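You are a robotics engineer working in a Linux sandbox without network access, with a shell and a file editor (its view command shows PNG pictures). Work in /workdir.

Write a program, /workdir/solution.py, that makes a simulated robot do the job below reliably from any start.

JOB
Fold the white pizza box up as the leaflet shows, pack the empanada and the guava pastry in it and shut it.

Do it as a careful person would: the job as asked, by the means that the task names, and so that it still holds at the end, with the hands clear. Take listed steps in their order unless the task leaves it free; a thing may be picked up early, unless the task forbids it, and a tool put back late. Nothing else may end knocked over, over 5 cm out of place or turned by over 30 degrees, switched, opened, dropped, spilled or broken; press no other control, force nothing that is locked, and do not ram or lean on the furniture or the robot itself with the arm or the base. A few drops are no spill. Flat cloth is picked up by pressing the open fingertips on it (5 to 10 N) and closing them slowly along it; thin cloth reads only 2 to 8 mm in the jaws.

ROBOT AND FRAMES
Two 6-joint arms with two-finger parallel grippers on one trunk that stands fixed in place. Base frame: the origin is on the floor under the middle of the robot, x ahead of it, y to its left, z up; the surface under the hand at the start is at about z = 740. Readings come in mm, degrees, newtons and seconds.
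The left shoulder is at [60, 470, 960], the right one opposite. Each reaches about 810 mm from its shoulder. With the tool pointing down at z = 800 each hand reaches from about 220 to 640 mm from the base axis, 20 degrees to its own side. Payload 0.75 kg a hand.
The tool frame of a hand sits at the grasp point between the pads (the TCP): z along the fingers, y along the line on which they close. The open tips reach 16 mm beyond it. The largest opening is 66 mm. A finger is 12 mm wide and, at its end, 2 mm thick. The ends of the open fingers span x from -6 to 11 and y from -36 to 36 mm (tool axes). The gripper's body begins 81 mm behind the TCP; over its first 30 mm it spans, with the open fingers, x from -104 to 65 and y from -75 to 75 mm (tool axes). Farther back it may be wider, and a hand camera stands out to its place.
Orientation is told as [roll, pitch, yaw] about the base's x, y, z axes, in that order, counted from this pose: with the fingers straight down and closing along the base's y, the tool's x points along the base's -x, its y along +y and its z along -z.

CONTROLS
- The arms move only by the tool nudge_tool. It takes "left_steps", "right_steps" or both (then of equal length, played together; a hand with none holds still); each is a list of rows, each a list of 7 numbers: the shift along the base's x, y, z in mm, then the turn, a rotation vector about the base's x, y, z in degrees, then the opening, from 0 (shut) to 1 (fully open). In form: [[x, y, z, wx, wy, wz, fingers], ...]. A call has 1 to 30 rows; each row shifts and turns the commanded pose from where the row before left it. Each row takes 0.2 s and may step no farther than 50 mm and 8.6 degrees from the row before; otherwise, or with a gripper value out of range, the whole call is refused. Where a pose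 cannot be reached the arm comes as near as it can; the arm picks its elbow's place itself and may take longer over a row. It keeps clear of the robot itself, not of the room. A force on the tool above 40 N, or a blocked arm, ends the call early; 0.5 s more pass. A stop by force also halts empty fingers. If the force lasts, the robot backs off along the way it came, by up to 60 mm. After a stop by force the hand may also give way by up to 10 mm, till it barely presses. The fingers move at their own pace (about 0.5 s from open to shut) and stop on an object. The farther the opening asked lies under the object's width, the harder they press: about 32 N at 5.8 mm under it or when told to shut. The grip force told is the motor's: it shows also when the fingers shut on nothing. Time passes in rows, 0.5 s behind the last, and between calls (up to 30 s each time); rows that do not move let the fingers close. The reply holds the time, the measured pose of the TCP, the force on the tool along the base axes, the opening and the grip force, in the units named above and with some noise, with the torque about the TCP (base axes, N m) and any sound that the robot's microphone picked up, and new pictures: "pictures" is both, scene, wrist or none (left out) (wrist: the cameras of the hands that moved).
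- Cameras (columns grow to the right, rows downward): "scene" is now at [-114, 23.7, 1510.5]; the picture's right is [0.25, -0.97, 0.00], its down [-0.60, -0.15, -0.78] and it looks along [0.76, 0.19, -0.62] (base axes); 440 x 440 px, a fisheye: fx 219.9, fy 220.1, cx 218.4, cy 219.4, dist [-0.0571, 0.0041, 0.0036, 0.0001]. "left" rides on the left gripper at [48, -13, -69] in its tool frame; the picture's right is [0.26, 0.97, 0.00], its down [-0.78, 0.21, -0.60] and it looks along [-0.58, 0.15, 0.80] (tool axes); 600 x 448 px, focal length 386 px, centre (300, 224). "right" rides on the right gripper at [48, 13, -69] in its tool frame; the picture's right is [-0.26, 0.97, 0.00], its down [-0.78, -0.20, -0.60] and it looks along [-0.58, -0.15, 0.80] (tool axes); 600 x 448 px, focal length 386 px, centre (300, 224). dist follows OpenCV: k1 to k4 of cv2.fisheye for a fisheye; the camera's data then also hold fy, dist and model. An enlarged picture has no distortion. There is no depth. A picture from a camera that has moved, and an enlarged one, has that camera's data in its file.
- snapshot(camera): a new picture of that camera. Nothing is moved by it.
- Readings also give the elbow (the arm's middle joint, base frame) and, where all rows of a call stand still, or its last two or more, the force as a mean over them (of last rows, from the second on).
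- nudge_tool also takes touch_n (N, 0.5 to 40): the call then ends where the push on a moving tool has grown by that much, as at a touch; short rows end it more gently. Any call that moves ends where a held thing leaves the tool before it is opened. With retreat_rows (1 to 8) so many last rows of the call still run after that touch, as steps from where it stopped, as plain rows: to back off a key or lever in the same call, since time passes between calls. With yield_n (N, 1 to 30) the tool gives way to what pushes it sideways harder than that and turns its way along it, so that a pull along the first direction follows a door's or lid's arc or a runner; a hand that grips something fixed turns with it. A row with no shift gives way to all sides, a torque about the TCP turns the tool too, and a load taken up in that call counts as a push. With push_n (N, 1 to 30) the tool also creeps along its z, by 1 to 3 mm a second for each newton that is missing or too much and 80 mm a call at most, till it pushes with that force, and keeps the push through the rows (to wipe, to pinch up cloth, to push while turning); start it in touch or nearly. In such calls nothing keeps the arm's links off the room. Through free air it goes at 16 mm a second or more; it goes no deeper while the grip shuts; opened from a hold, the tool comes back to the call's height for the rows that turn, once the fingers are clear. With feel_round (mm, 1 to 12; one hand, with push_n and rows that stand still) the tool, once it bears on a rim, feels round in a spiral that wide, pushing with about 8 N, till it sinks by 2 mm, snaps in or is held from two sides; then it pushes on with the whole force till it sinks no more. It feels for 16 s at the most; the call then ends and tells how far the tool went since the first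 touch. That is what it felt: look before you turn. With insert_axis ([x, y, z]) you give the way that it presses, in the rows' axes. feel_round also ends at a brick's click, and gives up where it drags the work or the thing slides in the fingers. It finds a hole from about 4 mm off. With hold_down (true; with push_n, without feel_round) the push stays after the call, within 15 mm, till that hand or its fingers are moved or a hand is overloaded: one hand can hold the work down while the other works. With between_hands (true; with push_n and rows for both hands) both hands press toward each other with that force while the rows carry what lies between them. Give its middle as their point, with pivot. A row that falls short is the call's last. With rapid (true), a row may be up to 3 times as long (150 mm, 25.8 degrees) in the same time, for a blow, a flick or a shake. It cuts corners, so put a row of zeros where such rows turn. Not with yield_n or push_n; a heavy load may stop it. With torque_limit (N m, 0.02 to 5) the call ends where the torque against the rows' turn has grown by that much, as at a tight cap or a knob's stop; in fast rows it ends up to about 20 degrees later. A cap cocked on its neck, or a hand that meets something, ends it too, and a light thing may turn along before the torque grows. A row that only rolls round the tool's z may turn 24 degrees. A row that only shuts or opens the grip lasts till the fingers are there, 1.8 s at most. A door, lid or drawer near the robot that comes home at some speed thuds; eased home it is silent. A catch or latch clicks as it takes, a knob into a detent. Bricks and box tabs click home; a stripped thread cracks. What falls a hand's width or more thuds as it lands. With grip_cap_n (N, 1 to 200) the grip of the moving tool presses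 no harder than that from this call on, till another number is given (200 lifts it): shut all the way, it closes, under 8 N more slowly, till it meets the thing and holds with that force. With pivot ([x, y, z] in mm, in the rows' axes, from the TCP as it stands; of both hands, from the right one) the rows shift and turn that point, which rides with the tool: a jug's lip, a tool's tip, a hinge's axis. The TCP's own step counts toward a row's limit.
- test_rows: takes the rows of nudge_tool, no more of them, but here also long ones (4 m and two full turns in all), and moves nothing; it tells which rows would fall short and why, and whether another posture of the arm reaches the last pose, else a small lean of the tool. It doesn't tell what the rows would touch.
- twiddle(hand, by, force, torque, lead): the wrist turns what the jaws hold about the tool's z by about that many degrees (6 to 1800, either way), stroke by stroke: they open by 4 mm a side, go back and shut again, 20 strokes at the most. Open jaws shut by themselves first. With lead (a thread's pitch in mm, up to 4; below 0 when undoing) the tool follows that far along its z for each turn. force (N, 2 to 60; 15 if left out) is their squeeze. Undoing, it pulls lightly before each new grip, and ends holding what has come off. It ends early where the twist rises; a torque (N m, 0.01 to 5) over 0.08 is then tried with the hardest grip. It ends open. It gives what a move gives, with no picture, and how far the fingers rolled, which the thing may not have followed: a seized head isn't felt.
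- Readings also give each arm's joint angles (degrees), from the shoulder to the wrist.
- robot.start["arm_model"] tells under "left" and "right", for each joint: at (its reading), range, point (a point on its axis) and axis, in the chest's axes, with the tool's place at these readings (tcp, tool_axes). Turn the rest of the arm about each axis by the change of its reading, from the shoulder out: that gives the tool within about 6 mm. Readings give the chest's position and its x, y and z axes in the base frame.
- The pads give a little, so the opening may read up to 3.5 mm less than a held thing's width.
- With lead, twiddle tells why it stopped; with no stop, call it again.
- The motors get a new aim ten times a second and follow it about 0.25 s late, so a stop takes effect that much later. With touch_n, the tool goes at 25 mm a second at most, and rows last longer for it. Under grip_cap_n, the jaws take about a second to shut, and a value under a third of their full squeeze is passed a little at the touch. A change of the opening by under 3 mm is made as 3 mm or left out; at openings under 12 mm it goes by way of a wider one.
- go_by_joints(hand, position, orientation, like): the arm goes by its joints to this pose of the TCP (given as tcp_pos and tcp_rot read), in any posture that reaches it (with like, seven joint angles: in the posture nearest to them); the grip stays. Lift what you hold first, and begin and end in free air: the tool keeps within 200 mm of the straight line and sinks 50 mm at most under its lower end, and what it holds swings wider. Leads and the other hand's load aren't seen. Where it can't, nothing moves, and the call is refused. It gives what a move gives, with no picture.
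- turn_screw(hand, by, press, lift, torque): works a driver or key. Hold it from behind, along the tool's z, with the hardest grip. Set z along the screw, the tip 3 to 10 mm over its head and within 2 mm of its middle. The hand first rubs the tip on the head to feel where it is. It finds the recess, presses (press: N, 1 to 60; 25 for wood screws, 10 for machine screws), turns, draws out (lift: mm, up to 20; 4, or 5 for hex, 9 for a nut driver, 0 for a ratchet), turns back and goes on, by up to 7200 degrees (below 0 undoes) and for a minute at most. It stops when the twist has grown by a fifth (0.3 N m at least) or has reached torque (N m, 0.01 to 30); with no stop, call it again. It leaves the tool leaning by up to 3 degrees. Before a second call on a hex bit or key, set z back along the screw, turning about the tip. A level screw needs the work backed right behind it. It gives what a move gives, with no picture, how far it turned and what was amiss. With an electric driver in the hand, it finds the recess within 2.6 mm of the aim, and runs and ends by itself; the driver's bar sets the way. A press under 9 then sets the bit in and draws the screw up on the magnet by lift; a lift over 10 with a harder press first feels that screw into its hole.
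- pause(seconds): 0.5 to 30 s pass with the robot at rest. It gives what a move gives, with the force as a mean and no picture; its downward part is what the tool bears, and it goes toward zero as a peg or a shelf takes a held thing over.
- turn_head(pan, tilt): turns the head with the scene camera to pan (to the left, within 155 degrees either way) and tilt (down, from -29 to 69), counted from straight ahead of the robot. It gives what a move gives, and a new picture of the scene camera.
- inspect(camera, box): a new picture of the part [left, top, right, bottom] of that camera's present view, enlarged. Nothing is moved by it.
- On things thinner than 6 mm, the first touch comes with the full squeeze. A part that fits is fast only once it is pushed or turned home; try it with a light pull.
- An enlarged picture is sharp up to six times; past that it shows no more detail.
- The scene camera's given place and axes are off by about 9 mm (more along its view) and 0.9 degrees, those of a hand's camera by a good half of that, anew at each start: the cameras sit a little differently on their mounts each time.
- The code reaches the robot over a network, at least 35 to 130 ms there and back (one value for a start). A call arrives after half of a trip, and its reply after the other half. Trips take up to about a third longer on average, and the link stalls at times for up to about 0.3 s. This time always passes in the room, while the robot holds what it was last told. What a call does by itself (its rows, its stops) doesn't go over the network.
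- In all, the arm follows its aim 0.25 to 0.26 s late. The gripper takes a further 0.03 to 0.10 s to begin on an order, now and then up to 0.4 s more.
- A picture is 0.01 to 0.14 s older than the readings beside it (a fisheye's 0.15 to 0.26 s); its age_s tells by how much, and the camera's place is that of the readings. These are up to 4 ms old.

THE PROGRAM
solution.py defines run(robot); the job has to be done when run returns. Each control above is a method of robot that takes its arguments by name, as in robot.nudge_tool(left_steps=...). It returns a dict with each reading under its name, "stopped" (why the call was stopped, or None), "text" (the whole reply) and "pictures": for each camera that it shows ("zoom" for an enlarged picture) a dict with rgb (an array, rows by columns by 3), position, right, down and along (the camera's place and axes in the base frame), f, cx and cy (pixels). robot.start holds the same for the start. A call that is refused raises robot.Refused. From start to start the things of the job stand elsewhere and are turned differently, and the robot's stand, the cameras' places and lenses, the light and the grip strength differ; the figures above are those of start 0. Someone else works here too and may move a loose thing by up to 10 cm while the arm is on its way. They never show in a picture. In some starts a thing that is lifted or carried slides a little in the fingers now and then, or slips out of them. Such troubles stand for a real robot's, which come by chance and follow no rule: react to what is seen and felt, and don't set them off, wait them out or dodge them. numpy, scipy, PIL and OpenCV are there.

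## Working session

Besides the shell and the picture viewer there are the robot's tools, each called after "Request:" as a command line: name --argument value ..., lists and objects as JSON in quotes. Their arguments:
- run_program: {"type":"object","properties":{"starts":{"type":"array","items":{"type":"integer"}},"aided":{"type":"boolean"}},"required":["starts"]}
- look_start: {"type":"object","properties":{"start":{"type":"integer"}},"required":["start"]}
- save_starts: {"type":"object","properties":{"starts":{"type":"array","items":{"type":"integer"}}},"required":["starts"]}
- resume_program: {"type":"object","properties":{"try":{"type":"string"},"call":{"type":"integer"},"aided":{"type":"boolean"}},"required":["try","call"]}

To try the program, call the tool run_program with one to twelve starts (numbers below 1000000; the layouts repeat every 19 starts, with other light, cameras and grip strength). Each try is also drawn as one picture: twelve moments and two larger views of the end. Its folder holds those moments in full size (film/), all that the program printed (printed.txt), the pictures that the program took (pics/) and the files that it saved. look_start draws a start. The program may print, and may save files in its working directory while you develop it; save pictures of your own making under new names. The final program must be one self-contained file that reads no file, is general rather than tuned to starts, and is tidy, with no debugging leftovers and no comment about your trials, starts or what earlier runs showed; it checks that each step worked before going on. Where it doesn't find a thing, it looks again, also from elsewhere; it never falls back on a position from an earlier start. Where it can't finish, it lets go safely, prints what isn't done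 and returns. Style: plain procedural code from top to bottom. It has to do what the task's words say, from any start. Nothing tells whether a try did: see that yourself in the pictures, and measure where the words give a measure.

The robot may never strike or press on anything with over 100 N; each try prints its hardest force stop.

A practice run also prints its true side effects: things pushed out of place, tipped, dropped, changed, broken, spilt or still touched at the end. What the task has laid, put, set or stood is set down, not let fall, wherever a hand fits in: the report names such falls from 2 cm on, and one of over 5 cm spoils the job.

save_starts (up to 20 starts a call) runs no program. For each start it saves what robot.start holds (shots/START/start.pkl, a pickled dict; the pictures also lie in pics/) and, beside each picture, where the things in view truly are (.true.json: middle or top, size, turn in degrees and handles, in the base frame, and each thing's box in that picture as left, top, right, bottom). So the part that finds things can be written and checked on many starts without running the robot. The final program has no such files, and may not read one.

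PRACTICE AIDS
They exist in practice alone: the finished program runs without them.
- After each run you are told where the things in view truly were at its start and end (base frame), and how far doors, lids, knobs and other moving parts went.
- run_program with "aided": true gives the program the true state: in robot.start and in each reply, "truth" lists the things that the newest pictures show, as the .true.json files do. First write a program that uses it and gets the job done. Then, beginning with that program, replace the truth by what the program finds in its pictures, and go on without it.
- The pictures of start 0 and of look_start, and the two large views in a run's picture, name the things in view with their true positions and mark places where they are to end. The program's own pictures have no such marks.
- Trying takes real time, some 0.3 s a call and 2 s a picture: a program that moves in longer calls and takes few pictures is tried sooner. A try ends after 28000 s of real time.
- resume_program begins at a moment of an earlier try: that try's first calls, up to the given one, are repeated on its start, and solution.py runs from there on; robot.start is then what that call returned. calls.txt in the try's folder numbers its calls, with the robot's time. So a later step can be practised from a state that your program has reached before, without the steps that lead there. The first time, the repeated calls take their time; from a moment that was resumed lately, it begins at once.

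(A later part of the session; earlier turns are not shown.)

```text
truly, at the end (base frame, mm): white pizza box middle [335.0, 67.0, 741.0], turned -4.0 degrees; white pizza box inside top [336.0, 69.0, 743.0], turned -4.0 degrees; guava pastry middle [368.0, 67.0, 754.0], turned -95.0 degrees; small baking sheet middle [439.0, -231.0, 744.0], turned -84.0 degrees; white pizza box back wall middle [341.0, 154.0, 766.0], turned to 88.4 degrees (shut 90.0, open 0.0); white pizza box left back ear middle [286.0, 154.0, 766.0], turned to 89.5 degrees (shut 90.0, open 0.0); white pizza box right back ear middle [395.0, 146.0, 766.0], turned to 91.4 degrees (shut 90.0, open 0.0); white pizza box lid middle [336.0, 73.0, 787.0], turned to 93.4 degrees (shut 90.0, open 0.0); sauce lid middle [480.0, 652.0, 754.0], turned -90.0 degrees; white pizza box left lid wing middle [258.0, 76.0, 768.0], turned to 87.8 degrees (shut 90.0, open 0.0); white pizza box left side middle [254.0, 72.0, 766.0], turned to 89.6 degrees (shut 90.0, open 0.0); white pizza box right lid wing middle [413.0, 66.0, 768.0], turned to 89.6 degrees (shut 90.0, open 0.0); white pizza box right side middle [417.0, 62.0, 766.0], turned to 89.6 degrees (shut 90.0, open 0.0); white pizza box wall top middle [330.0, -16.0, 790.0], turned to 87.1 degrees (shut 90.0, open 0.0); white pizza box front wall middle [330.0, -20.0, 766.0], turned to 89.4 degrees (shut 90.0, open 0.0); white pizza box right front ear middle [382.0, -20.0, 766.0], turned to 89.6 degrees (shut 90.0, open 0.0)
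truly, parts that move: white pizza box left side turns from 90 (shut) to 0 (open) degrees: 0 at the start, 0 to 146.7 on the way, 89.6 at the end; white pizza box left front ear turns from 90 (shut) to 0 (open) degrees: -0 at the start, -27.9 to 142 on the way, 89.6 at the end; white pizza box inner wall turns from 90 (shut) to 0 (open) degrees: 0 at the start, 0 to 111.1 on the way, 92.1 at the end; white pizza box left back ear turns from 90 (shut) to 0 (open) degrees: 0 at the start, -27.9 to 144.9 on the way, 89.5 at the end; white pizza box wall top turns from 90 (shut) to 0 (open) degrees: -0 at the start, -0 to 98.4 on the way, 87.1 at the end; white pizza box front wall turns from 90 (shut) to 0 (open) degrees: -0 at the start, -0.2 to 90.6 on the way, 89.4 at the end; white pizza box back wall turns from 90 (shut) to 0 (open) degrees: -0 at the start, -0.9 to 90.6 on the way, 88.4 at the end; white pizza box right side turns from 90 (shut) to 0 (open) degrees: 0 at the start, 0 to 141.8 on the way, 89.6 at the end
Could not yet raise the back wall: stopped in row 2 (right hand): the force on the tool passed its limit at 40 N (the readings are from after the stop); the commanded pose is now the measured one
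While the left hand let go: a pose was out of reach
While the left hand let go: a pose was out of reach
While the left hand let go: a pose was out of reach
While the right hand let go: a pose was out of reach
While the right hand let go: stopped in row 3 (right hand): the force on the tool passed its limit at 40 N (the readings are from after the stop) (forearm on the other arm); the commanded pose is now the measured one
While the right hand let go: a pose was out of reach
Could not yet raise the back wall: a pose was out of reach
The box is folded, packed and shut.

start 153: the program ran to its end; ended at 626 s after 291 calls; force stops 0; side effects: none; picture: runs/109_start153/film.png
truly, at the start (base frame, mm): white pizza box middle [360.0, 139.0, 742.0], turned 0.0 degrees; empanada middle [306.0, -127.0, 755.0], turned -86.0 degrees; white pizza box inside top [360.0, 140.0, 743.0], turned 0.0 degrees; guava pastry middle [406.0, -131.0, 755.0], turned -96.0 degrees; white pizza box left side middle [254.0, 138.0, 742.0], turned to -0.0 degrees (shut 90.0, open 0.0); white pizza box back wall middle [359.0, 249.0, 741.0], turned to 0.0 degrees (shut 90.0, open 0.0); white pizza box left back ear middle [254.0, 248.0, 741.0], turned to 0.0 degrees (shut 90.0, open 0.0); white pizza box front wall middle [360.0, 28.0, 742.0], turned to -0.0 degrees (shut 90.0, open 0.0); white pizza box left front ear middle [255.0, 26.0, 742.0], turned to 0.0 degrees (shut 90.0, open 0.0); white pizza box right side middle [465.0, 139.0, 742.0], turned to -0.0 degrees (shut 90.0, open 0.0); white pizza box wall top middle [360.0, 0.0, 742.0], turned to -0.0 degrees (shut 90.0, open 0.0); small baking sheet middle [356.0, -129.0, 744.0], turned -92.0 degrees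; white pizza box inner wall middle [360.0, -26.0, 742.0], turned to 0.0 degrees (shut 90.0, open 0.0); white pizza box right back ear middle [464.0, 249.0, 742.0], turned to 0.0 degrees (shut 90.0, open 0.0); white pizza box right front ear middle [466.0, 27.0, 742.0], turned to -0.0 degrees (shut 90.0, open 0.0); white pizza box lid middle [359.0, 355.0, 741.0], turned to 0.0 degrees (shut 90.0, open 0.0)
truly, at the end (base frame, mm): white pizza box middle [332.0, 68.0, 741.0], turned -1.0 degrees; empanada middle [301.0, 66.0, 754.0], turned -91.0 degrees; white pizza box inside top [332.0, 70.0, 743.0], turned -1.0 degrees; guava pastry middle [363.0, 66.0, 754.0], turned -92.0 degrees; white pizza box back wall middle [333.0, 155.0, 766.0], turned to 89.7 degrees (shut 90.0, open 0.0); white pizza box left back ear middle [278.0, 152.0, 766.0], turned to 89.6 degrees (shut 90.0, open 0.0); small baking sheet middle [358.0, -128.0, 744.0], turned -92.0 degrees; white pizza box right back ear middle [388.0, 150.0, 766.0], turned to 91.1 degrees (shut 90.0, open 0.0); white pizza box lid middle [332.0, 73.0, 786.0], turned to 92.6 degrees (shut 90.0, open 0.0); white pizza box right lid wing middle [409.0, 70.0, 767.0], turned to 88.2 degrees (shut 90.0, open 0.0); white pizza box left lid wing middle [254.0, 72.0, 767.0], turned to 88.3 degrees (shut 90.0, open 0.0); white pizza box right side middle [414.0, 67.0, 766.0], turned to 89.5 degrees (shut 90.0, open 0.0); white pizza box left side middle [250.0, 69.0, 766.0], turned to 89.5 degrees (shut 90.0, open 0.0); white pizza box wall top middle [331.0, -16.0, 790.0], turned to 81.4 degrees (shut 90.0, open 0.0); white pizza box front wall middle [331.0, -19.0, 766.0], turned to 89.5 degrees (shut 90.0, open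 0.0); pizza box leaflet middle [679.0, 229.0, 873.0], turned -95.0 degrees
truly, parts that move: white pizza box left side turns from 90 (shut) to 0 (open) degrees: -0 at the start, -0 to 147 on the way, 89.5 at the end; white pizza box back wall turns from 90 (shut) to 0 (open) degrees: 0 at the start, -0.6 to 90.6 on the way, 89.7 at the end; white pizza box left back ear turns from 90 (shut) to 0 (open) degrees: 0 at the start, -28.9 to 149.3 on the way, 89.6 at the end; white pizza box front wall turns from 90 (shut) to 0 (open) degrees: -0 at the start, -0.1 to 91.1 on the way, 89.5 at the end; white pizza box left front ear turns from 90 (shut) to 0 (open) degrees: 0 at the start, -29 to 140.5 on the way, 89.6 at the end; white pizza box right side turns from 90 (shut) to 0 (open) degrees: -0 at the start, -0 to 141.2 on the way, 89.5 at the end; white pizza box wall top turns from 90 (shut) to 0 (open) degrees: -0 at the start, -0 to 98.6 on the way, 81.4 at the end; white pizza box inner wall turns from 90 (shut) to 0 (open) degrees: 0 at the start, 0 to 110.9 on the way, 97.7 at the end
The box is folded, packed and shut.

start 154: the program ran to its end; ended at 657 s after 305 calls; force stops 0; side effects: none; picture: runs/109_start154/film.png
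truly, at the start (base frame, mm): white pizza box middle [339.0, 140.0, 741.0], turned -11.0 degrees; empanada middle [414.0, -205.0, 755.0], turned -71.0 degrees; white pizza box inside top [339.0, 142.0, 743.0], turned -11.0 degrees; guava pastry middle [511.0, -183.0, 755.0], turned -81.0 degrees; white pizza box back wall middle [360.0, 249.0, 741.0], turned to -0.0 degrees (shut 90.0, open 0.0); white pizza box right back ear middle [463.0, 228.0, 741.0], turned to 0.0 degrees (shut 90.0, open 0.0); white pizza box right side middle [442.0, 120.0, 741.0], turned to 0.0 degrees (shut 90.0, open 0.0); white pizza box left back ear middle [256.0, 268.0, 741.0], turned to 0.0 degrees (shut 90.0, open 0.0); white pizza box left side middle [235.0, 160.0, 741.0], turned to 0.0 degrees (shut 90.0, open 0.0); white pizza box lid middle [380.0, 352.0, 741.0], turned to 0.0 degrees (shut 90.0, open 0.0); white pizza box front wall middle [317.0, 31.0, 741.0], turned to -0.0 degrees (shut 90.0, open 0.0); white pizza box right lid wing middle [474.0, 337.0, 741.0], turned to 0.0 degrees (shut 90.0, open 0.0); white pizza box left lid wing middle [287.0, 374.0, 741.0], turned to 0.0 degrees (shut 90.0, open 0.0); white pizza box right front ear middle [420.0, 9.0, 741.0], turned to -0.0 degrees (shut 90.0, open 0.0); white pizza box wall top middle [312.0, 4.0, 741.0], turned to -0.0 degrees (shut 90.0, open 0.0); white pizza box inner wall middle [307.0, -22.0, 741.0], turned to 0.0 degrees (shut 90.0, open 0.0)
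truly, at the end (base frame, mm): white pizza box middle [318.0, 72.0, 741.0], turned 2.0 degrees; empanada middle [287.0, 75.0, 754.0], turned -89.0 degrees; white pizza box inside top [318.0, 74.0, 743.0], turned 2.0 degrees; guava pastry middle [349.0, 79.0, 754.0], turned -88.0 degrees; white pizza box back wall middle [316.0, 160.0, 766.0], turned to 87.4 degrees (shut 90.0, open 0.0); white pizza box right back ear middle [370.0, 157.0, 766.0], turned to 89.4 degrees (shut 90.0, open 0.0); small baking sheet middle [476.0, -188.0, 744.0], turned -77.0 degrees; white pizza box left back ear middle [261.0, 154.0, 766.0], turned to 89.4 degrees (shut 90.0, open 0.0); white pizza box lid middle [318.0, 79.0, 788.0], turned to 93.7 degrees (shut 90.0, open 0.0); white pizza box right lid wing middle [395.0, 79.0, 769.0], turned to 88.6 degrees (shut 90.0, open 0.0); white pizza box right side middle [400.0, 75.0, 766.0], turned to 89.6 degrees (shut 90.0, open 0.0); white pizza box left lid wing middle [241.0, 74.0, 769.0], turned to 89.2 degrees (shut 90.0, open 0.0); white pizza box left side middle [237.0, 70.0, 766.0], turned to 89.6 degrees (shut 90.0, open 0.0); white pizza box wall top middle [321.0, -11.0, 790.0], turned to 80.7 degrees (shut 90.0, open 0.0); white pizza box front wall middle [321.0, -14.0, 766.0], turned to 89.5 degrees (shut 90.0, open 0.0); sauce lid middle [430.0, 702.0, 754.0], turned -90.0 degrees
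truly, parts that move: white pizza box back wall turns from 90 (shut) to 0 (open) degrees: -0 at the start, -0.1 to 90.5 on the way, 87.4 at the end; white pizza box right back ear turns from 90 (shut) to 0 (open) degrees: 0 at the start, -14.1 to 152 on the way, 89.4 at the end; white pizza box right side turns from 90 (shut) to 0 (open) degrees: 0 at the start, 0 to 141.3 on the way, 89.6 at the end; white pizza box left back ear turns from 90 (shut) to 0 (open) degrees: 0 at the start, -32.2 to 145.1 on the way, 89.4 at the end; white pizza box left side turns from 90 (shut) to 0 (open) degrees: 0 at the start, 0 to 147.7 on the way, 89.6 at the end; white pizza box lid turns from 90 (shut) to 0 (open) degrees: 0 at the start, -0.4 to 93.7 on the way, 93.7 at the end; white pizza box front wall turns from 90 (shut) to 0 (open) degrees: -0 at the start, -0.2 to 90.8 on the way, 89.5 at the end; white pizza box right lid wing turns from 90 (shut) to 0 (open) degrees: 0 at the start, 0 to 149.9 on the way, 88.6 at the end
The box is folded, packed and shut.

start 155: the program ran to its end; ended at 705 s after 401 calls; force stops 0; side effects: none; picture: runs/109_start155/film.png
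truly, at the start (base frame, mm): white pizza box middle [281.0, 93.0, 741.0], turned -1.0 degrees; empanada middle [441.0, -219.0, 755.0], turned 102.0 degrees; white pizza box inside top [281.0, 94.0, 743.0], turned -1.0 degrees; guava pastry middle [342.0, -230.0, 755.0], turned 92.0 degrees; white pizza box right side middle [386.0, 91.0, 741.0], turned to 0.0 degrees (shut 90.0, open 0.0); white pizza box back wall middle [282.0, 204.0, 741.0], turned to -0.0 degrees (shut 90.0, open 0.0); white pizza box right back ear middle [388.0, 201.0, 741.0], turned to 0.0 degrees (shut 90.0, open 0.0); white pizza box front wall middle [279.0, -18.0, 741.0], turned to -0.0 degrees (shut 90.0, open 0.0); white pizza box right front ear middle [384.0, -21.0, 741.0], turned to -0.0 degrees (shut 90.0, open 0.0); small baking sheet middle [392.0, -224.0, 744.0], turned 96.0 degrees; white pizza box lid middle [284.0, 309.0, 741.0], turned to 0.0 degrees (shut 90.0, open 0.0); white pizza box right lid wing middle [380.0, 311.0, 741.0], turned to 0.0 degrees (shut 90.0, open 0.0); white pizza box inner wall middle [278.0, -72.0, 741.0], turned to 0.0 degrees (shut 90.0, open 0.0); white pizza box wall top middle [278.0, -45.0, 741.0], turned to -0.0 degrees (shut 90.0, open 0.0); pizza box leaflet middle [627.0, 37.0, 873.0], turned -91.0 degrees; white pizza box lid flap middle [286.0, 410.0, 741.0], turned to 0.0 degrees (shut 90.0, open 0.0)
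truly, at the end (base frame, mm): white pizza box middle [335.0, 77.0, 741.0], turned -2.0 degrees; empanada middle [365.0, 74.0, 754.0], turned 89.0 degrees; white pizza box inside top [335.0, 79.0, 743.0], turned -2.0 degrees; guava pastry middle [304.0, 78.0, 754.0], turned 89.0 degrees; white pizza box lid flap middle [345.0, 354.0, 842.0], turned to 71.5 degrees (shut 90.0, open 0.0); small baking sheet middle [396.0, -223.0, 744.0], turned 96.0 degrees; white pizza box left lid wing middle [265.0, 281.0, 804.0], turned to 89.0 degrees (shut 90.0, open 0.0); white pizza box lid middle [342.0, 284.0, 786.0], turned to 18.0 degrees (shut 90.0, open 0.0); white pizza box right lid wing middle [419.0, 276.0, 804.0], turned to 89.6 degrees (shut 90.0, open 0.0); sauce lid middle [380.0, 702.0, 754.0], turned -90.0 degrees; pot divider middle [435.0, 740.0, 766.0], turned -90.0 degrees; drying board middle [385.0, 740.0, 751.0], turned -90.0 degrees; sauce tub middle [380.0, 778.0, 763.0], turned -90.0 degrees; white pizza box wall top middle [333.0, -6.0, 790.0], turned to 80.1 degrees (shut 90.0, open 0.0); white pizza box front wall middle [332.0, -10.0, 766.0], turned to 89.5 degrees (shut 90.0, open 0.0); white pizza box right front ear middle [385.0, -8.0, 766.0], turned to 89.6 degrees (shut 90.0, open 0.0)
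truly, parts that move: white pizza box right side turns from 90 (shut) to 0 (open) degrees: 0 at the start, 0 to 141.8 on the way, 88.7 at the end; white pizza box back wall turns from 90 (shut) to 0 (open) degrees: -0 at the start, -0.4 to 75.3 on the way, 8.8 at the end; white pizza box right back ear turns from 90 (shut) to 0 (open) degrees: 0 at the start, -15.6 to 155.6 on the way, 91.8 at the end; white pizza box front wall turns from 90 (shut) to 0 (open) degrees: -0 at the start, -0.2 to 90.9 on the way, 89.5 at the end; white pizza box right front ear turns from 90 (shut) to 0 (open) degrees: -0 at the start, -15.6 to 144.9 on the way, 89.6 at the end; white pizza box lid turns from 90 (shut) to 0 (open) degrees: 0 at the start, -0.4 to 93.3 on the way, 18 at the end; white pizza box right lid wing turns from 90 (shut) to 0 (open) degrees: 0 at the start, 0 to 151.3 on the way, 89.6 at the end; white pizza box inner wall turns from 90 (shut) to 0 (open) degrees: 0 at the start, 0 to 111 on the way, 99 at the end
Could not yet loosen the lid.
Could not yet pack the guava pastry.
Could not yet pack the guava pastry: the pastry is not to be seen
Could not yet pack the guava pastry: the pastry is not to be seen
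Could not yet pack the guava pastry: the pastry is not to be seen
Could not yet pack the guava pastry: the pastry is not to be seen
Could not yet pack the guava pastry: the pastry is not to be seen
Could not yet pack the guava pastry: the pastry is not to be seen
Not done: pack the guava pastry, shut the lid

start 156: the program ran to its end; ended at 642 s after 296 calls; force stops 0; side effects: none; picture: runs/109_start156/film.png
truly, at the start (base frame, mm): white pizza box middle [292.0, 44.0, 741.0], turned 35.0 degrees; empanada middle [334.0, -317.0, 755.0], turned -65.0 degrees; white pizza box inside top [291.0, 45.0, 743.0], turned 35.0 degrees; guava pastry middle [428.0, -285.0, 755.0], turned -75.0 degrees; small baking sheet middle [381.0, -301.0, 744.0], turned -71.0 degrees; white pizza box right side middle [379.0, 105.0, 741.0], turned to -0.0 degrees (shut 90.0, open 0.0); white pizza box front wall middle [356.0, -47.0, 741.0], turned to -0.0 degrees (shut 90.0, open 0.0); white pizza box right front ear middle [443.0, 13.0, 741.0], turned to -0.0 degrees (shut 90.0, open 0.0); white pizza box wall top middle [372.0, -69.0, 741.0], turned to -0.0 degrees (shut 90.0, open 0.0); white pizza box inner wall middle [387.0, -91.0, 741.0], turned to -0.0 degrees (shut 90.0, open 0.0); white pizza box left side middle [206.0, -17.0, 741.0], turned to 0.0 degrees (shut 90.0, open 0.0); white pizza box back wall middle [228.0, 135.0, 741.0], turned to -0.0 degrees (shut 90.0, open 0.0); white pizza box right back ear middle [315.0, 195.0, 741.0], turned to 0.0 degrees (shut 90.0, open 0.0); white pizza box left front ear middle [270.0, -109.0, 741.0], turned to -0.0 degrees (shut 90.0, open 0.0); pizza box leaflet middle [629.0, 5.0, 873.0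], turned -91.0 degrees; white pizza box lid middle [168.0, 221.0, 741.0], turned to -0.0 degrees (shut 90.0, open 0.0)
truly, at the end (base frame, mm): white pizza box middle [322.0, 71.0, 741.0], turned 1.0 degrees; white pizza box inside top [322.0, 73.0, 743.0], turned 1.0 degrees; guava pastry middle [353.0, 70.0, 754.0], turned -90.0 degrees; small baking sheet middle [396.0, -294.0, 744.0], turned -71.0 degrees; white pizza box back wall middle [320.0, 159.0, 766.0], turned to 87.3 degrees (shut 90.0, open 0.0); white pizza box right back ear middle [375.0, 156.0, 766.0], turned to 89.4 degrees (shut 90.0, open 0.0); white pizza box left back ear middle [265.0, 153.0, 766.0], turned to 89.4 degrees (shut 90.0, open 0.0); sauce lid middle [430.0, 602.0, 754.0], turned -90.0 degrees; drying board middle [435.0, 640.0, 751.0], turned -90.0 degrees; white pizza box lid middle [322.0, 78.0, 790.0], turned to 92.2 degrees (shut 90.0, open 0.0); pot divider middle [485.0, 640.0, 766.0], turned -90.0 degrees; carrier lid middle [255.0, 660.0, 748.0], turned -90.0 degrees; white pizza box right lid wing middle [400.0, 77.0, 772.0], turned to 87.7 degrees (shut 90.0, open 0.0); sauce tub middle [430.0, 678.0, 763.0], turned -90.0 degrees; white pizza box right side middle [404.0, 73.0, 766.0], turned to 89.6 degrees (shut 90.0, open 0.0); white pizza box left lid wing middle [245.0, 73.0, 772.0], turned to 88.7 degrees (shut 90.0, open 0.0)
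truly, parts that move: white pizza box right side turns from 90 (shut) to 0 (open) degrees: -0 at the start, -0 to 143 on the way, 89.6 at the end; white pizza box front wall turns from 90 (shut) to 0 (open) degrees: -0 at the start, -0.2 to 90.6 on the way, 89.4 at the end; white pizza box right front ear turns from 90 (shut) to 0 (open) degrees: -0 at the start, -19.2 to 142 on the way, 89.6 at the end; white pizza box wall top turns from 90 (shut) to 0 (open) degrees: -0 at the start, -0 to 97.8 on the way, 91.3 at the end; white pizza box inner wall turns from 90 (shut) to 0 (open) degrees: -0 at the start, -0 to 111.1 on the way, 87.8 at the end; white pizza box left side turns from 90 (shut) to 0 (open) degrees: 0 at the start, 0 to 147.9 on the way, 89.6 at the end; white pizza box back wall turns from 90 (shut) to 0 (open) degrees: -0 at the start, -0.4 to 90.7 on the way, 87.3 at the end; white pizza box right back ear turns from 90 (shut) to 0 (open) degrees: 0 at the start, -19.1 to 151.4 on the way, 89.4 at the end
The box is folded, packed and shut.

start 157: the program ran to its end; ended at 670 s after 311 calls; force stops 1, the hardest at 48 N; side effects: none; picture: runs/109_start157/film.png
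truly, at the start (base frame, mm): white pizza box middle [305.0, 177.0, 741.0], turned 43.0 degrees; empanada middle [463.0, -180.0, 755.0], turned 101.0 degrees; white pizza box inside top [304.0, 178.0, 743.0], turned 43.0 degrees; guava pastry middle [364.0, -189.0, 755.0], turned 91.0 degrees; small baking sheet middle [413.0, -185.0, 744.0], turned 95.0 degrees; white pizza box left front ear middle [305.0, 23.0, 741.0], turned to -0.0 degrees (shut 90.0, open 0.0); white pizza box left side middle [228.0, 105.0, 741.0], turned to 0.0 degrees (shut 90.0, open 0.0); white pizza box front wall middle [381.0, 96.0, 741.0], turned to -0.0 degrees (shut 90.0, open 0.0); white pizza box wall top middle [400.0, 76.0, 741.0], turned to -0.0 degrees (shut 90.0, open 0.0); white pizza box inner wall middle [418.0, 56.0, 741.0], turned to -0.0 degrees (shut 90.0, open 0.0); white pizza box back wall middle [229.0, 258.0, 741.0], turned to -0.0 degrees (shut 90.0, open 0.0); white pizza box right side middle [382.0, 249.0, 741.0], turned to -0.0 degrees (shut 90.0, open 0.0); white pizza box right front ear middle [459.0, 167.0, 741.0], turned to -0.0 degrees (shut 90.0, open 0.0); white pizza box right back ear middle [307.0, 329.0, 741.0], turned to 0.0 degrees (shut 90.0, open 0.0); white pizza box lid middle [157.0, 335.0, 741.0], turned to -0.0 degrees (shut 90.0, open 0.0); white pizza box right lid wing middle [225.0, 402.0, 741.0], turned to 0.0 degrees (shut 90.0, open 0.0)
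truly, at the end (base frame, mm): white pizza box middle [333.0, 78.0, 741.0], turned 1.0 degrees; empanada middle [365.0, 69.0, 754.0], turned 91.0 degrees; white pizza box inside top [333.0, 80.0, 743.0], turned 1.0 degrees; guava pastry middle [302.0, 71.0, 754.0], turned 91.0 degrees; small baking sheet middle [429.0, -180.0, 744.0], turned 95.0 degrees; white pizza box back wall middle [332.0, 166.0, 766.0], turned to 87.4 degrees (shut 90.0, open 0.0); white pizza box right back ear middle [387.0, 163.0, 766.0], turned to 89.4 degrees (shut 90.0, open 0.0); white pizza box left back ear middle [278.0, 161.0, 766.0], turned to 89.4 degrees (shut 90.0, open 0.0); white pizza box lid middle [333.0, 85.0, 789.0], turned to 93.3 degrees (shut 90.0, open 0.0); white pizza box right lid wing middle [411.0, 83.0, 770.0], turned to 87.8 degrees (shut 90.0, open 0.0); white pizza box right side middle [415.0, 79.0, 766.0], turned to 89.6 degrees (shut 90.0, open 0.0); white pizza box left lid wing middle [256.0, 82.0, 770.0], turned to 89.0 degrees (shut 90.0, open 0.0); white pizza box left side middle [252.0, 77.0, 766.0], turned to 89.6 degrees (shut 90.0, open 0.0); sauce lid middle [430.0, 702.0, 754.0], turned -90.0 degrees; white pizza box wall top middle [334.0, -5.0, 790.0], turned to 90.2 degrees (shut 90.0, open 0.0); white pizza box front wall middle [334.0, -8.0, 766.0], turned to 89.4 degrees (shut 90.0, open 0.0)
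truly, parts that move: white pizza box left front ear turns from 90 (shut) to 0 (open) degrees: -0 at the start, -23.6 to 142.4 on the way, 89.6 at the end; white pizza box left side turns from 90 (shut) to 0 (open) degrees: 0 at the start, 0 to 144.6 on the way, 89.6 at the end; white pizza box front wall turns from 90 (shut) to 0 (open) degrees: -0 at the start, -0.1 to 91 on the way, 89.4 at the end; white pizza box wall top turns from 90 (shut) to 0 (open) degrees: -0 at the start, -0 to 97.8 on the way, 90.2 at the end; white pizza box inner wall turns from 90 (shut) to 0 (open) degrees: -0 at the start, -0 to 111 on the way, 88.9 at the end; white pizza box back wall turns from 90 (shut) to 0 (open) degrees: -0 at the start, -0.8 to 90.7 on the way, 87.4 at the end; white pizza box right side turns from 90 (shut) to 0 (open) degrees: -0 at the start, -0 to 142.6 on the way, 89.6 at the end; white pizza box right front ear turns from 90 (shut) to 0 (open) degrees: -0 at the start, -18 to 138.7 on the way, 89.6 at the end
Could not yet shut the lid: stopped in row 8 (left hand): the force on the tool passed its limit at 48 N (the readings are from after the stop); the commanded pose is now the measured one
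The box is folded, packed and shut.

start 158: the program ran to its end; ended at 695 s after 314 calls; force stops 1, the hardest at 40 N; side effects: none; picture: runs/109_start158/film.png
truly, at the start (base frame, mm): white pizza box middle [354.0, 127.0, 741.0], turned 26.0 degrees; empanada middle [369.0, -212.0, 755.0], turned -63.0 degrees; white pizza box inside top [354.0, 128.0, 743.0], turned 26.0 degrees; guava pastry middle [462.0, -176.0, 755.0], turned -73.0 degrees; small baking sheet middle [415.0, -194.0, 744.0], turned -69.0 degrees; white pizza box left side middle [259.0, 80.0, 741.0], turned to 0.0 degrees (shut 90.0, open 0.0); white pizza box front wall middle [403.0, 27.0, 741.0], turned to -0.0 degrees (shut 90.0, open 0.0); white pizza box left front ear middle [309.0, -20.0, 741.0], turned to -0.0 degrees (shut 90.0, open 0.0); white pizza box wall top middle [415.0, 3.0, 741.0], turned to -0.0 degrees (shut 90.0, open 0.0); white pizza box right side middle [449.0, 173.0, 741.0], turned to 0.0 degrees (shut 90.0, open 0.0); white pizza box back wall middle [306.0, 226.0, 741.0], turned to -0.0 degrees (shut 90.0, open 0.0); white pizza box inner wall middle [427.0, -21.0, 741.0], turned to 0.0 degrees (shut 90.0, open 0.0); white pizza box right front ear middle [499.0, 72.0, 741.0], turned to -0.0 degrees (shut 90.0, open 0.0); white pizza box right back ear middle [401.0, 272.0, 741.0], turned to 0.0 degrees (shut 90.0, open 0.0); white pizza box lid middle [259.0, 321.0, 741.0], turned to 0.0 degrees (shut 90.0, open 0.0); white pizza box right lid wing middle [344.0, 366.0, 741.0], turned to 0.0 degrees (shut 90.0, open 0.0)
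truly, at the end (base frame, mm): white pizza box middle [324.0, 111.0, 741.0], turned -2.0 degrees; empanada middle [291.0, 110.0, 754.0], turned -93.0 degrees; white pizza box inside top [324.0, 113.0, 743.0], turned -2.0 degrees; guava pastry middle [359.0, 107.0, 754.0], turned -92.0 degrees; white pizza box back wall middle [327.0, 199.0, 766.0], turned to 88.1 degrees (shut 90.0, open 0.0); white pizza box left back ear middle [272.0, 197.0, 766.0], turned to 89.5 degrees (shut 90.0, open 0.0); white pizza box right back ear middle [382.0, 190.0, 766.0], turned to 95.2 degrees (shut 90.0, open 0.0); small baking sheet middle [424.0, -190.0, 744.0], turned -69.0 degrees; white pizza box lid middle [324.0, 118.0, 790.0], turned to 91.3 degrees (shut 90.0, open 0.0); white pizza box right lid wing middle [401.0, 112.0, 772.0], turned to 88.8 degrees (shut 90.0, open 0.0); white pizza box left lid wing middle [247.0, 117.0, 772.0], turned to 88.3 degrees (shut 90.0, open 0.0); white pizza box right side middle [406.0, 109.0, 766.0], turned to 89.1 degrees (shut 90.0, open 0.0); white pizza box left side middle [242.0, 114.0, 766.0], turned to 89.1 degrees (shut 90.0, open 0.0); sauce lid middle [430.0, 702.0, 754.0], turned -90.0 degrees; white pizza box wall top middle [320.0, -22.0, 759.0], turned to 56.8 degrees (shut 90.0, open 0.0); white pizza box inner wall middle [320.0, -5.0, 779.0], turned to 62.1 degrees (shut 90.0, open 0.0)
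truly, parts that move: white pizza box left side turns from 90 (shut) to 0 (open) degrees: 0 at the start, 0 to 147.1 on the way, 89.1 at the end; white pizza box front wall turns from 90 (shut) to 0 (open) degrees: -0 at the start, -0.1 to 90.4 on the way, 24.5 at the end; white pizza box left front ear turns from 90 (shut) to 0 (open) degrees: -0 at the start, -29.5 to 143.5 on the way, 84.5 at the end; white pizza box wall top turns from 90 (shut) to 0 (open) degrees: -0 at the start, -0 to 97.8 on the way, 56.8 at the end; white pizza box right side turns from 90 (shut) to 0 (open) degrees: 0 at the start, 0 to 142 on the way, 89.1 at the end; white pizza box back wall turns from 90 (shut) to 0 (open) degrees: -0 at the start, -0.5 to 90.8 on the way, 88.1 at the end; white pizza box inner wall turns from 90 (shut) to 0 (open) degrees: 0 at the start, 0 to 109.1 on the way, 62.1 at the end; white pizza box right front ear turns from 90 (shut) to 0 (open) degrees: -0 at the start, -16.4 to 138.7 on the way, 79.2 at the end
Could not yet roll the front wall in: stopped in row 2 (left hand): the force on the tool passed its limit at 40 N (the readings are from after the stop); the commanded pose is now the measured one
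Could not yet fold the near wing.
Could not yet shut the lid: the box has been moved
The box is folded, packed and shut.

start 159: the program ran to its end; ended at 681 s after 298 calls; force stops 0; side effects: none; picture: runs/109_start159/film.png
truly, at the start (base frame, mm): white pizza box middle [339.0, 181.0, 741.0], turned -19.0 degrees; empanada middle [492.0, -68.0, 755.0], turned 139.0 degrees; white pizza box inside top [339.0, 183.0, 743.0], turned -19.0 degrees; guava pastry middle [418.0, -136.0, 755.0], turned 129.0 degrees; white pizza box right back ear middle [474.0, 251.0, 741.0], turned to 0.0 degrees (shut 90.0, open 0.0); white pizza box back wall middle [375.0, 286.0, 741.0], turned to -0.0 degrees (shut 90.0, open 0.0); small baking sheet middle [455.0, -102.0, 744.0], turned 133.0 degrees; white pizza box inner wall middle [285.0, 25.0, 741.0], turned to 0.0 degrees (shut 90.0, open 0.0); white pizza box right lid wing middle [501.0, 358.0, 741.0], turned to 0.0 degrees (shut 90.0, open 0.0); white pizza box lid middle [409.0, 386.0, 741.0], turned to 0.0 degrees (shut 90.0, open 0.0); white pizza box right front ear middle [402.0, 41.0, 741.0], turned to -0.0 degrees (shut 90.0, open 0.0); white pizza box right side middle [439.0, 147.0, 741.0], turned to 0.0 degrees (shut 90.0, open 0.0); white pizza box wall top middle [294.0, 51.0, 741.0], turned to -0.0 degrees (shut 90.0, open 0.0); white pizza box front wall middle [303.0, 77.0, 741.0], turned to -0.0 degrees (shut 90.0, open 0.0); white pizza box left back ear middle [275.0, 320.0, 741.0], turned to 0.0 degrees (shut 90.0, open 0.0); white pizza box left lid wing middle [320.0, 420.0, 741.0], turned to 0.0 degrees (shut 90.0, open 0.0)
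truly, at the end (base frame, mm): white pizza box middle [328.0, 63.0, 741.0], turned -2.0 degrees; empanada middle [361.0, 60.0, 754.0], turned 90.0 degrees; white pizza box inside top [329.0, 65.0, 743.0], turned -2.0 degrees; guava pastry middle [297.0, 64.0, 754.0], turned 89.0 degrees; white pizza box back wall middle [331.0, 150.0, 766.0], turned to 87.7 degrees (shut 90.0, open 0.0); white pizza box right back ear middle [385.0, 143.0, 766.0], turned to 92.1 degrees (shut 90.0, open 0.0); white pizza box left back ear middle [276.0, 148.0, 766.0], turned to 89.4 degrees (shut 90.0, open 0.0); white pizza box lid middle [329.0, 70.0, 790.0], turned to 92.3 degrees (shut 90.0, open 0.0); small baking sheet middle [463.0, -94.0, 744.0], turned 132.0 degrees; white pizza box right lid wing middle [406.0, 64.0, 771.0], turned to 88.6 degrees (shut 90.0, open 0.0); white pizza box left lid wing middle [251.0, 69.0, 771.0], turned to 87.7 degrees (shut 90.0, open 0.0); white pizza box right side middle [410.0, 61.0, 766.0], turned to 89.6 degrees (shut 90.0, open 0.0); white pizza box left side middle [247.0, 65.0, 766.0], turned to 89.4 degrees (shut 90.0, open 0.0); white pizza box wall top middle [326.0, -21.0, 790.0], turned to 81.7 degrees (shut 90.0, open 0.0); white pizza box front wall middle [326.0, -24.0, 766.0], turned to 89.5 degrees (shut 90.0, open 0.0); white pizza box right front ear middle [379.0, -22.0, 766.0], turned to 89.6 degrees (shut 90.0, open 0.0)
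truly, parts that move: white pizza box right back ear turns from 90 (shut) to 0 (open) degrees: 0 at the start, -11.2 to 159.7 on the way, 92.1 at the end; white pizza box back wall turns from 90 (shut) to 0 (open) degrees: -0 at the start, -0.5 to 90.6 on the way, 87.7 at the end; white pizza box inner wall turns from 90 (shut) to 0 (open) degrees: 0 at the start, -0.1 to 110.9 on the way, 97.3 at the end; white pizza box right lid wing turns from 90 (shut) to 0 (open) degrees: 0 at the start, 0 to 149.9 on the way, 88.6 at the end; white pizza box lid turns from 90 (shut) to 0 (open) degrees: 0 at the start, -0.2 to 95 on the way, 92.3 at the end; white pizza box right front ear turns from 90 (shut) to 0 (open) degrees: -0 at the start, -11.2 to 139.8 on the way, 89.6 at the end; white pizza box right side turns from 90 (shut) to 0 (open) degrees: 0 at the start, 0 to 139.9 on the way, 89.6 at the end; white pizza box wall top turns from 90 (shut) to 0 (open) degrees: -0 at the start, -0 to 97.3 on the way, 81.7 at the end
The box is folded, packed and shut.

start 160: the program ran to its end; ended at 680 s after 314 calls; force stops 0; side effects: none; picture: runs/109_start160/film.png
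truly, at the start (base frame, mm): white pizza box middle [331.0, 32.0, 741.0], turned -17.0 degrees; empanada middle [445.0, -243.0, 755.0], turned 108.0 degrees; white pizza box inside top [332.0, 33.0, 743.0], turned -17.0 degrees; guava pastry middle [348.0, -264.0, 755.0], turned 98.0 degrees; small baking sheet middle [397.0, -253.0, 744.0], turned 102.0 degrees; white pizza box inner wall middle [283.0, -126.0, 741.0], turned to 0.0 degrees (shut 90.0, open 0.0); white pizza box left side middle [230.0, 62.0, 741.0], turned to 0.0 degrees (shut 90.0, open 0.0); white pizza box right front ear middle [400.0, -107.0, 741.0], turned to -0.0 degrees (shut 90.0, open 0.0); white pizza box wall top middle [291.0, -101.0, 741.0], turned to -0.0 degrees (shut 90.0, open 0.0); white pizza box front wall middle [299.0, -74.0, 741.0], turned to -0.0 degrees (shut 90.0, open 0.0); white pizza box back wall middle [363.0, 138.0, 741.0], turned to -0.0 degrees (shut 90.0, open 0.0); white pizza box left back ear middle [262.0, 168.0, 741.0], turned to 0.0 degrees (shut 90.0, open 0.0); white pizza box right side middle [432.0, 1.0, 741.0], turned to 0.0 degrees (shut 90.0, open 0.0); white pizza box right back ear middle [464.0, 107.0, 741.0], turned to 0.0 degrees (shut 90.0, open 0.0); white pizza box lid middle [394.0, 239.0, 741.0], turned to 0.0 degrees (shut 90.0, open 0.0); white pizza box left lid wing middle [303.0, 269.0, 741.0], turned to 0.0 degrees (shut 90.0, open 0.0)
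truly, at the end (base frame, mm): white pizza box middle [328.0, 57.0, 741.0], turned 2.0 degrees; empanada middle [359.0, 61.0, 754.0], turned 90.0 degrees; white pizza box inside top [328.0, 59.0, 743.0], turned 2.0 degrees; small baking sheet middle [411.0, -249.0, 744.0], turned 102.0 degrees; white pizza box back wall middle [325.0, 145.0, 766.0], turned to 87.5 degrees (shut 90.0, open 0.0); white pizza box right back ear middle [380.0, 142.0, 766.0], turned to 89.7 degrees (shut 90.0, open 0.0); white pizza box left back ear middle [270.0, 139.0, 766.0], turned to 89.4 degrees (shut 90.0, open 0.0); sauce lid middle [430.0, 652.0, 754.0], turned -90.0 degrees; white pizza box lid middle [327.0, 64.0, 787.0], turned to 94.2 degrees (shut 90.0, open 0.0); white pizza box wall top middle [330.0, -26.0, 790.0], turned to 80.7 degrees (shut 90.0, open 0.0); white pizza box right lid wing middle [405.0, 64.0, 768.0], turned to 88.7 degrees (shut 90.0, open 0.0); white pizza box front wall middle [330.0, -29.0, 766.0], turned to 89.5 degrees (shut 90.0, open 0.0); white pizza box right side middle [409.0, 60.0, 766.0], turned to 89.6 degrees (shut 90.0, open 0.0); white pizza box left front ear middle [278.0, -28.0, 766.0], turned to 89.6 degrees (shut 90.0, open 0.0); drying board middle [435.0, 690.0, 751.0], turned -90.0 degrees; white pizza box inner wall middle [330.0, -22.0, 767.0], turned to 98.3 degrees (shut 90.0, open 0.0)
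truly, parts that move: white pizza box inner wall turns from 90 (shut) to 0 (open) degrees: 0 at the start, 0 to 111 on the way, 98.3 at the end; white pizza box left side turns from 90 (shut) to 0 (open) degrees: 0 at the start, 0 to 146.2 on the way, 89.6 at the end; white pizza box right front ear turns from 90 (shut) to 0 (open) degrees: -0 at the start, -13.3 to 140 on the way, 89.7 at the end; white pizza box wall top turns from 90 (shut) to 0 (open) degrees: -0 at the start, -0 to 97.3 on the way, 80.7 at the end; white pizza box front wall turns from 90 (shut) to 0 (open) degrees: -0 at the start, -0.2 to 90.5 on the way, 89.5 at the end; white pizza box back wall turns from 90 (shut) to 0 (open) degrees: -0 at the start, -0.5 to 90.5 on the way, 87.5 at the end; white pizza box left back ear turns from 90 (shut) to 0 (open) degrees: 0 at the start, -27.9 to 145.3 on the way, 89.4 at the end; white pizza box right side turns from 90 (shut) to 0 (open) degrees: 0 at the start, 0 to 140.9 on the way, 89.6 at the end
Could not yet pack the guava pastry: the pastry has been moved
The box is folded, packed and shut.

start 161: the program ran to its end; ended at 682 s after 320 calls; force stops 0; side effects: none; picture: runs/109_start161/film.png
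truly, at the start (base frame, mm): white pizza box middle [366.0, 150.0, 741.0], turned -13.0 degrees; empanada middle [306.0, -184.0, 755.0], turned -84.0 degrees; white pizza box inside top [367.0, 152.0, 743.0], turned -13.0 degrees; guava pastry middle [406.0, -183.0, 755.0], turned -94.0 degrees; white pizza box front wall middle [342.0, 42.0, 741.0], turned to -0.0 degrees (shut 90.0, open 0.0); white pizza box left side middle [263.0, 174.0, 741.0], turned to 0.0 degrees (shut 90.0, open 0.0); white pizza box wall top middle [336.0, 16.0, 741.0], turned to -0.0 degrees (shut 90.0, open 0.0); white pizza box left front ear middle [239.0, 64.0, 741.0], turned to -0.0 degrees (shut 90.0, open 0.0); white pizza box inner wall middle [330.0, -11.0, 741.0], turned to 0.0 degrees (shut 90.0, open 0.0); white pizza box right side middle [469.0, 127.0, 741.0], turned to 0.0 degrees (shut 90.0, open 0.0); white pizza box right front ear middle [444.0, 17.0, 741.0], turned to -0.0 degrees (shut 90.0, open 0.0); white pizza box back wall middle [391.0, 258.0, 741.0], turned to -0.0 degrees (shut 90.0, open 0.0); white pizza box left back ear middle [288.0, 281.0, 741.0], turned to 0.0 degrees (shut 90.0, open 0.0); small baking sheet middle [356.0, -184.0, 744.0], turned -90.0 degrees; white pizza box right back ear middle [494.0, 235.0, 741.0], turned to 0.0 degrees (shut 90.0, open 0.0); white pizza box lid middle [414.0, 361.0, 741.0], turned to 0.0 degrees (shut 90.0, open 0.0)
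truly, at the end (base frame, mm): white pizza box middle [325.0, 64.0, 741.0], turned -2.0 degrees; white pizza box inside top [325.0, 66.0, 743.0], turned -2.0 degrees; guava pastry middle [356.0, 64.0, 754.0], turned -93.0 degrees; small baking sheet middle [356.0, -184.0, 744.0], turned -90.0 degrees; white pizza box back wall middle [329.0, 152.0, 766.0], turned to 87.4 degrees (shut 90.0, open 0.0); white pizza box right back ear middle [383.0, 145.0, 766.0], turned to 89.4 degrees (shut 90.0, open 0.0); white pizza box left back ear middle [274.0, 150.0, 766.0], turned to 89.4 degrees (shut 90.0, open 0.0); white pizza box lid middle [325.0, 71.0, 788.0], turned to 93.5 degrees (shut 90.0, open 0.0); white pizza box right lid wing middle [403.0, 65.0, 769.0], turned to 88.1 degrees (shut 90.0, open 0.0); white pizza box left lid wing middle [248.0, 72.0, 769.0], turned to 88.2 degrees (shut 90.0, open 0.0); white pizza box right side middle [407.0, 61.0, 766.0], turned to 89.6 degrees (shut 90.0, open 0.0); white pizza box left side middle [243.0, 68.0, 766.0], turned to 89.6 degrees (shut 90.0, open 0.0); white pizza box wall top middle [321.0, -19.0, 790.0], turned to 80.3 degrees (shut 90.0, open 0.0); white pizza box front wall middle [321.0, -23.0, 766.0], turned to 89.5 degrees (shut 90.0, open 0.0); white pizza box right front ear middle [374.0, -21.0, 766.0], turned to 89.6 degrees (shut 90.0, open 0.0); sauce lid middle [430.0, 702.0, 754.0], turned -90.0 degrees
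truly, parts that move: white pizza box front wall turns from 90 (shut) to 0 (open) degrees: -0 at the start, -0.2 to 90.5 on the way, 89.5 at the end; white pizza box left side turns from 90 (shut) to 0 (open) degrees: 0 at the start, 0 to 146.2 on the way, 89.6 at the end; white pizza box wall top turns from 90 (shut) to 0 (open) degrees: -0 at the start, -0 to 98.4 on the way, 80.3 at the end; white pizza box left front ear turns from 90 (shut) to 0 (open) degrees: -0 at the start, -27.9 to 140.3 on the way, 89.6 at the end; white pizza box inner wall turns from 90 (shut) to 0 (open) degrees: 0 at the start, 0 to 110 on the way, 98.8 at the end; white pizza box right side turns from 90 (shut) to 0 (open) degrees: 0 at the start, 0 to 143 on the way, 89.6 at the end; white pizza box right front ear turns from 90 (shut) to 0 (open) degrees: -0 at the start, -19.1 to 140.5 on the way, 89.6 at the end; white pizza box back wall turns from 90 (shut) to 0 (open) degrees: -0 at the start, -0.6 to 90.5 on the way, 87.4 at the end
Could not yet pack the empanada: the empanada has been moved
The box is folded, packed and shut.
```

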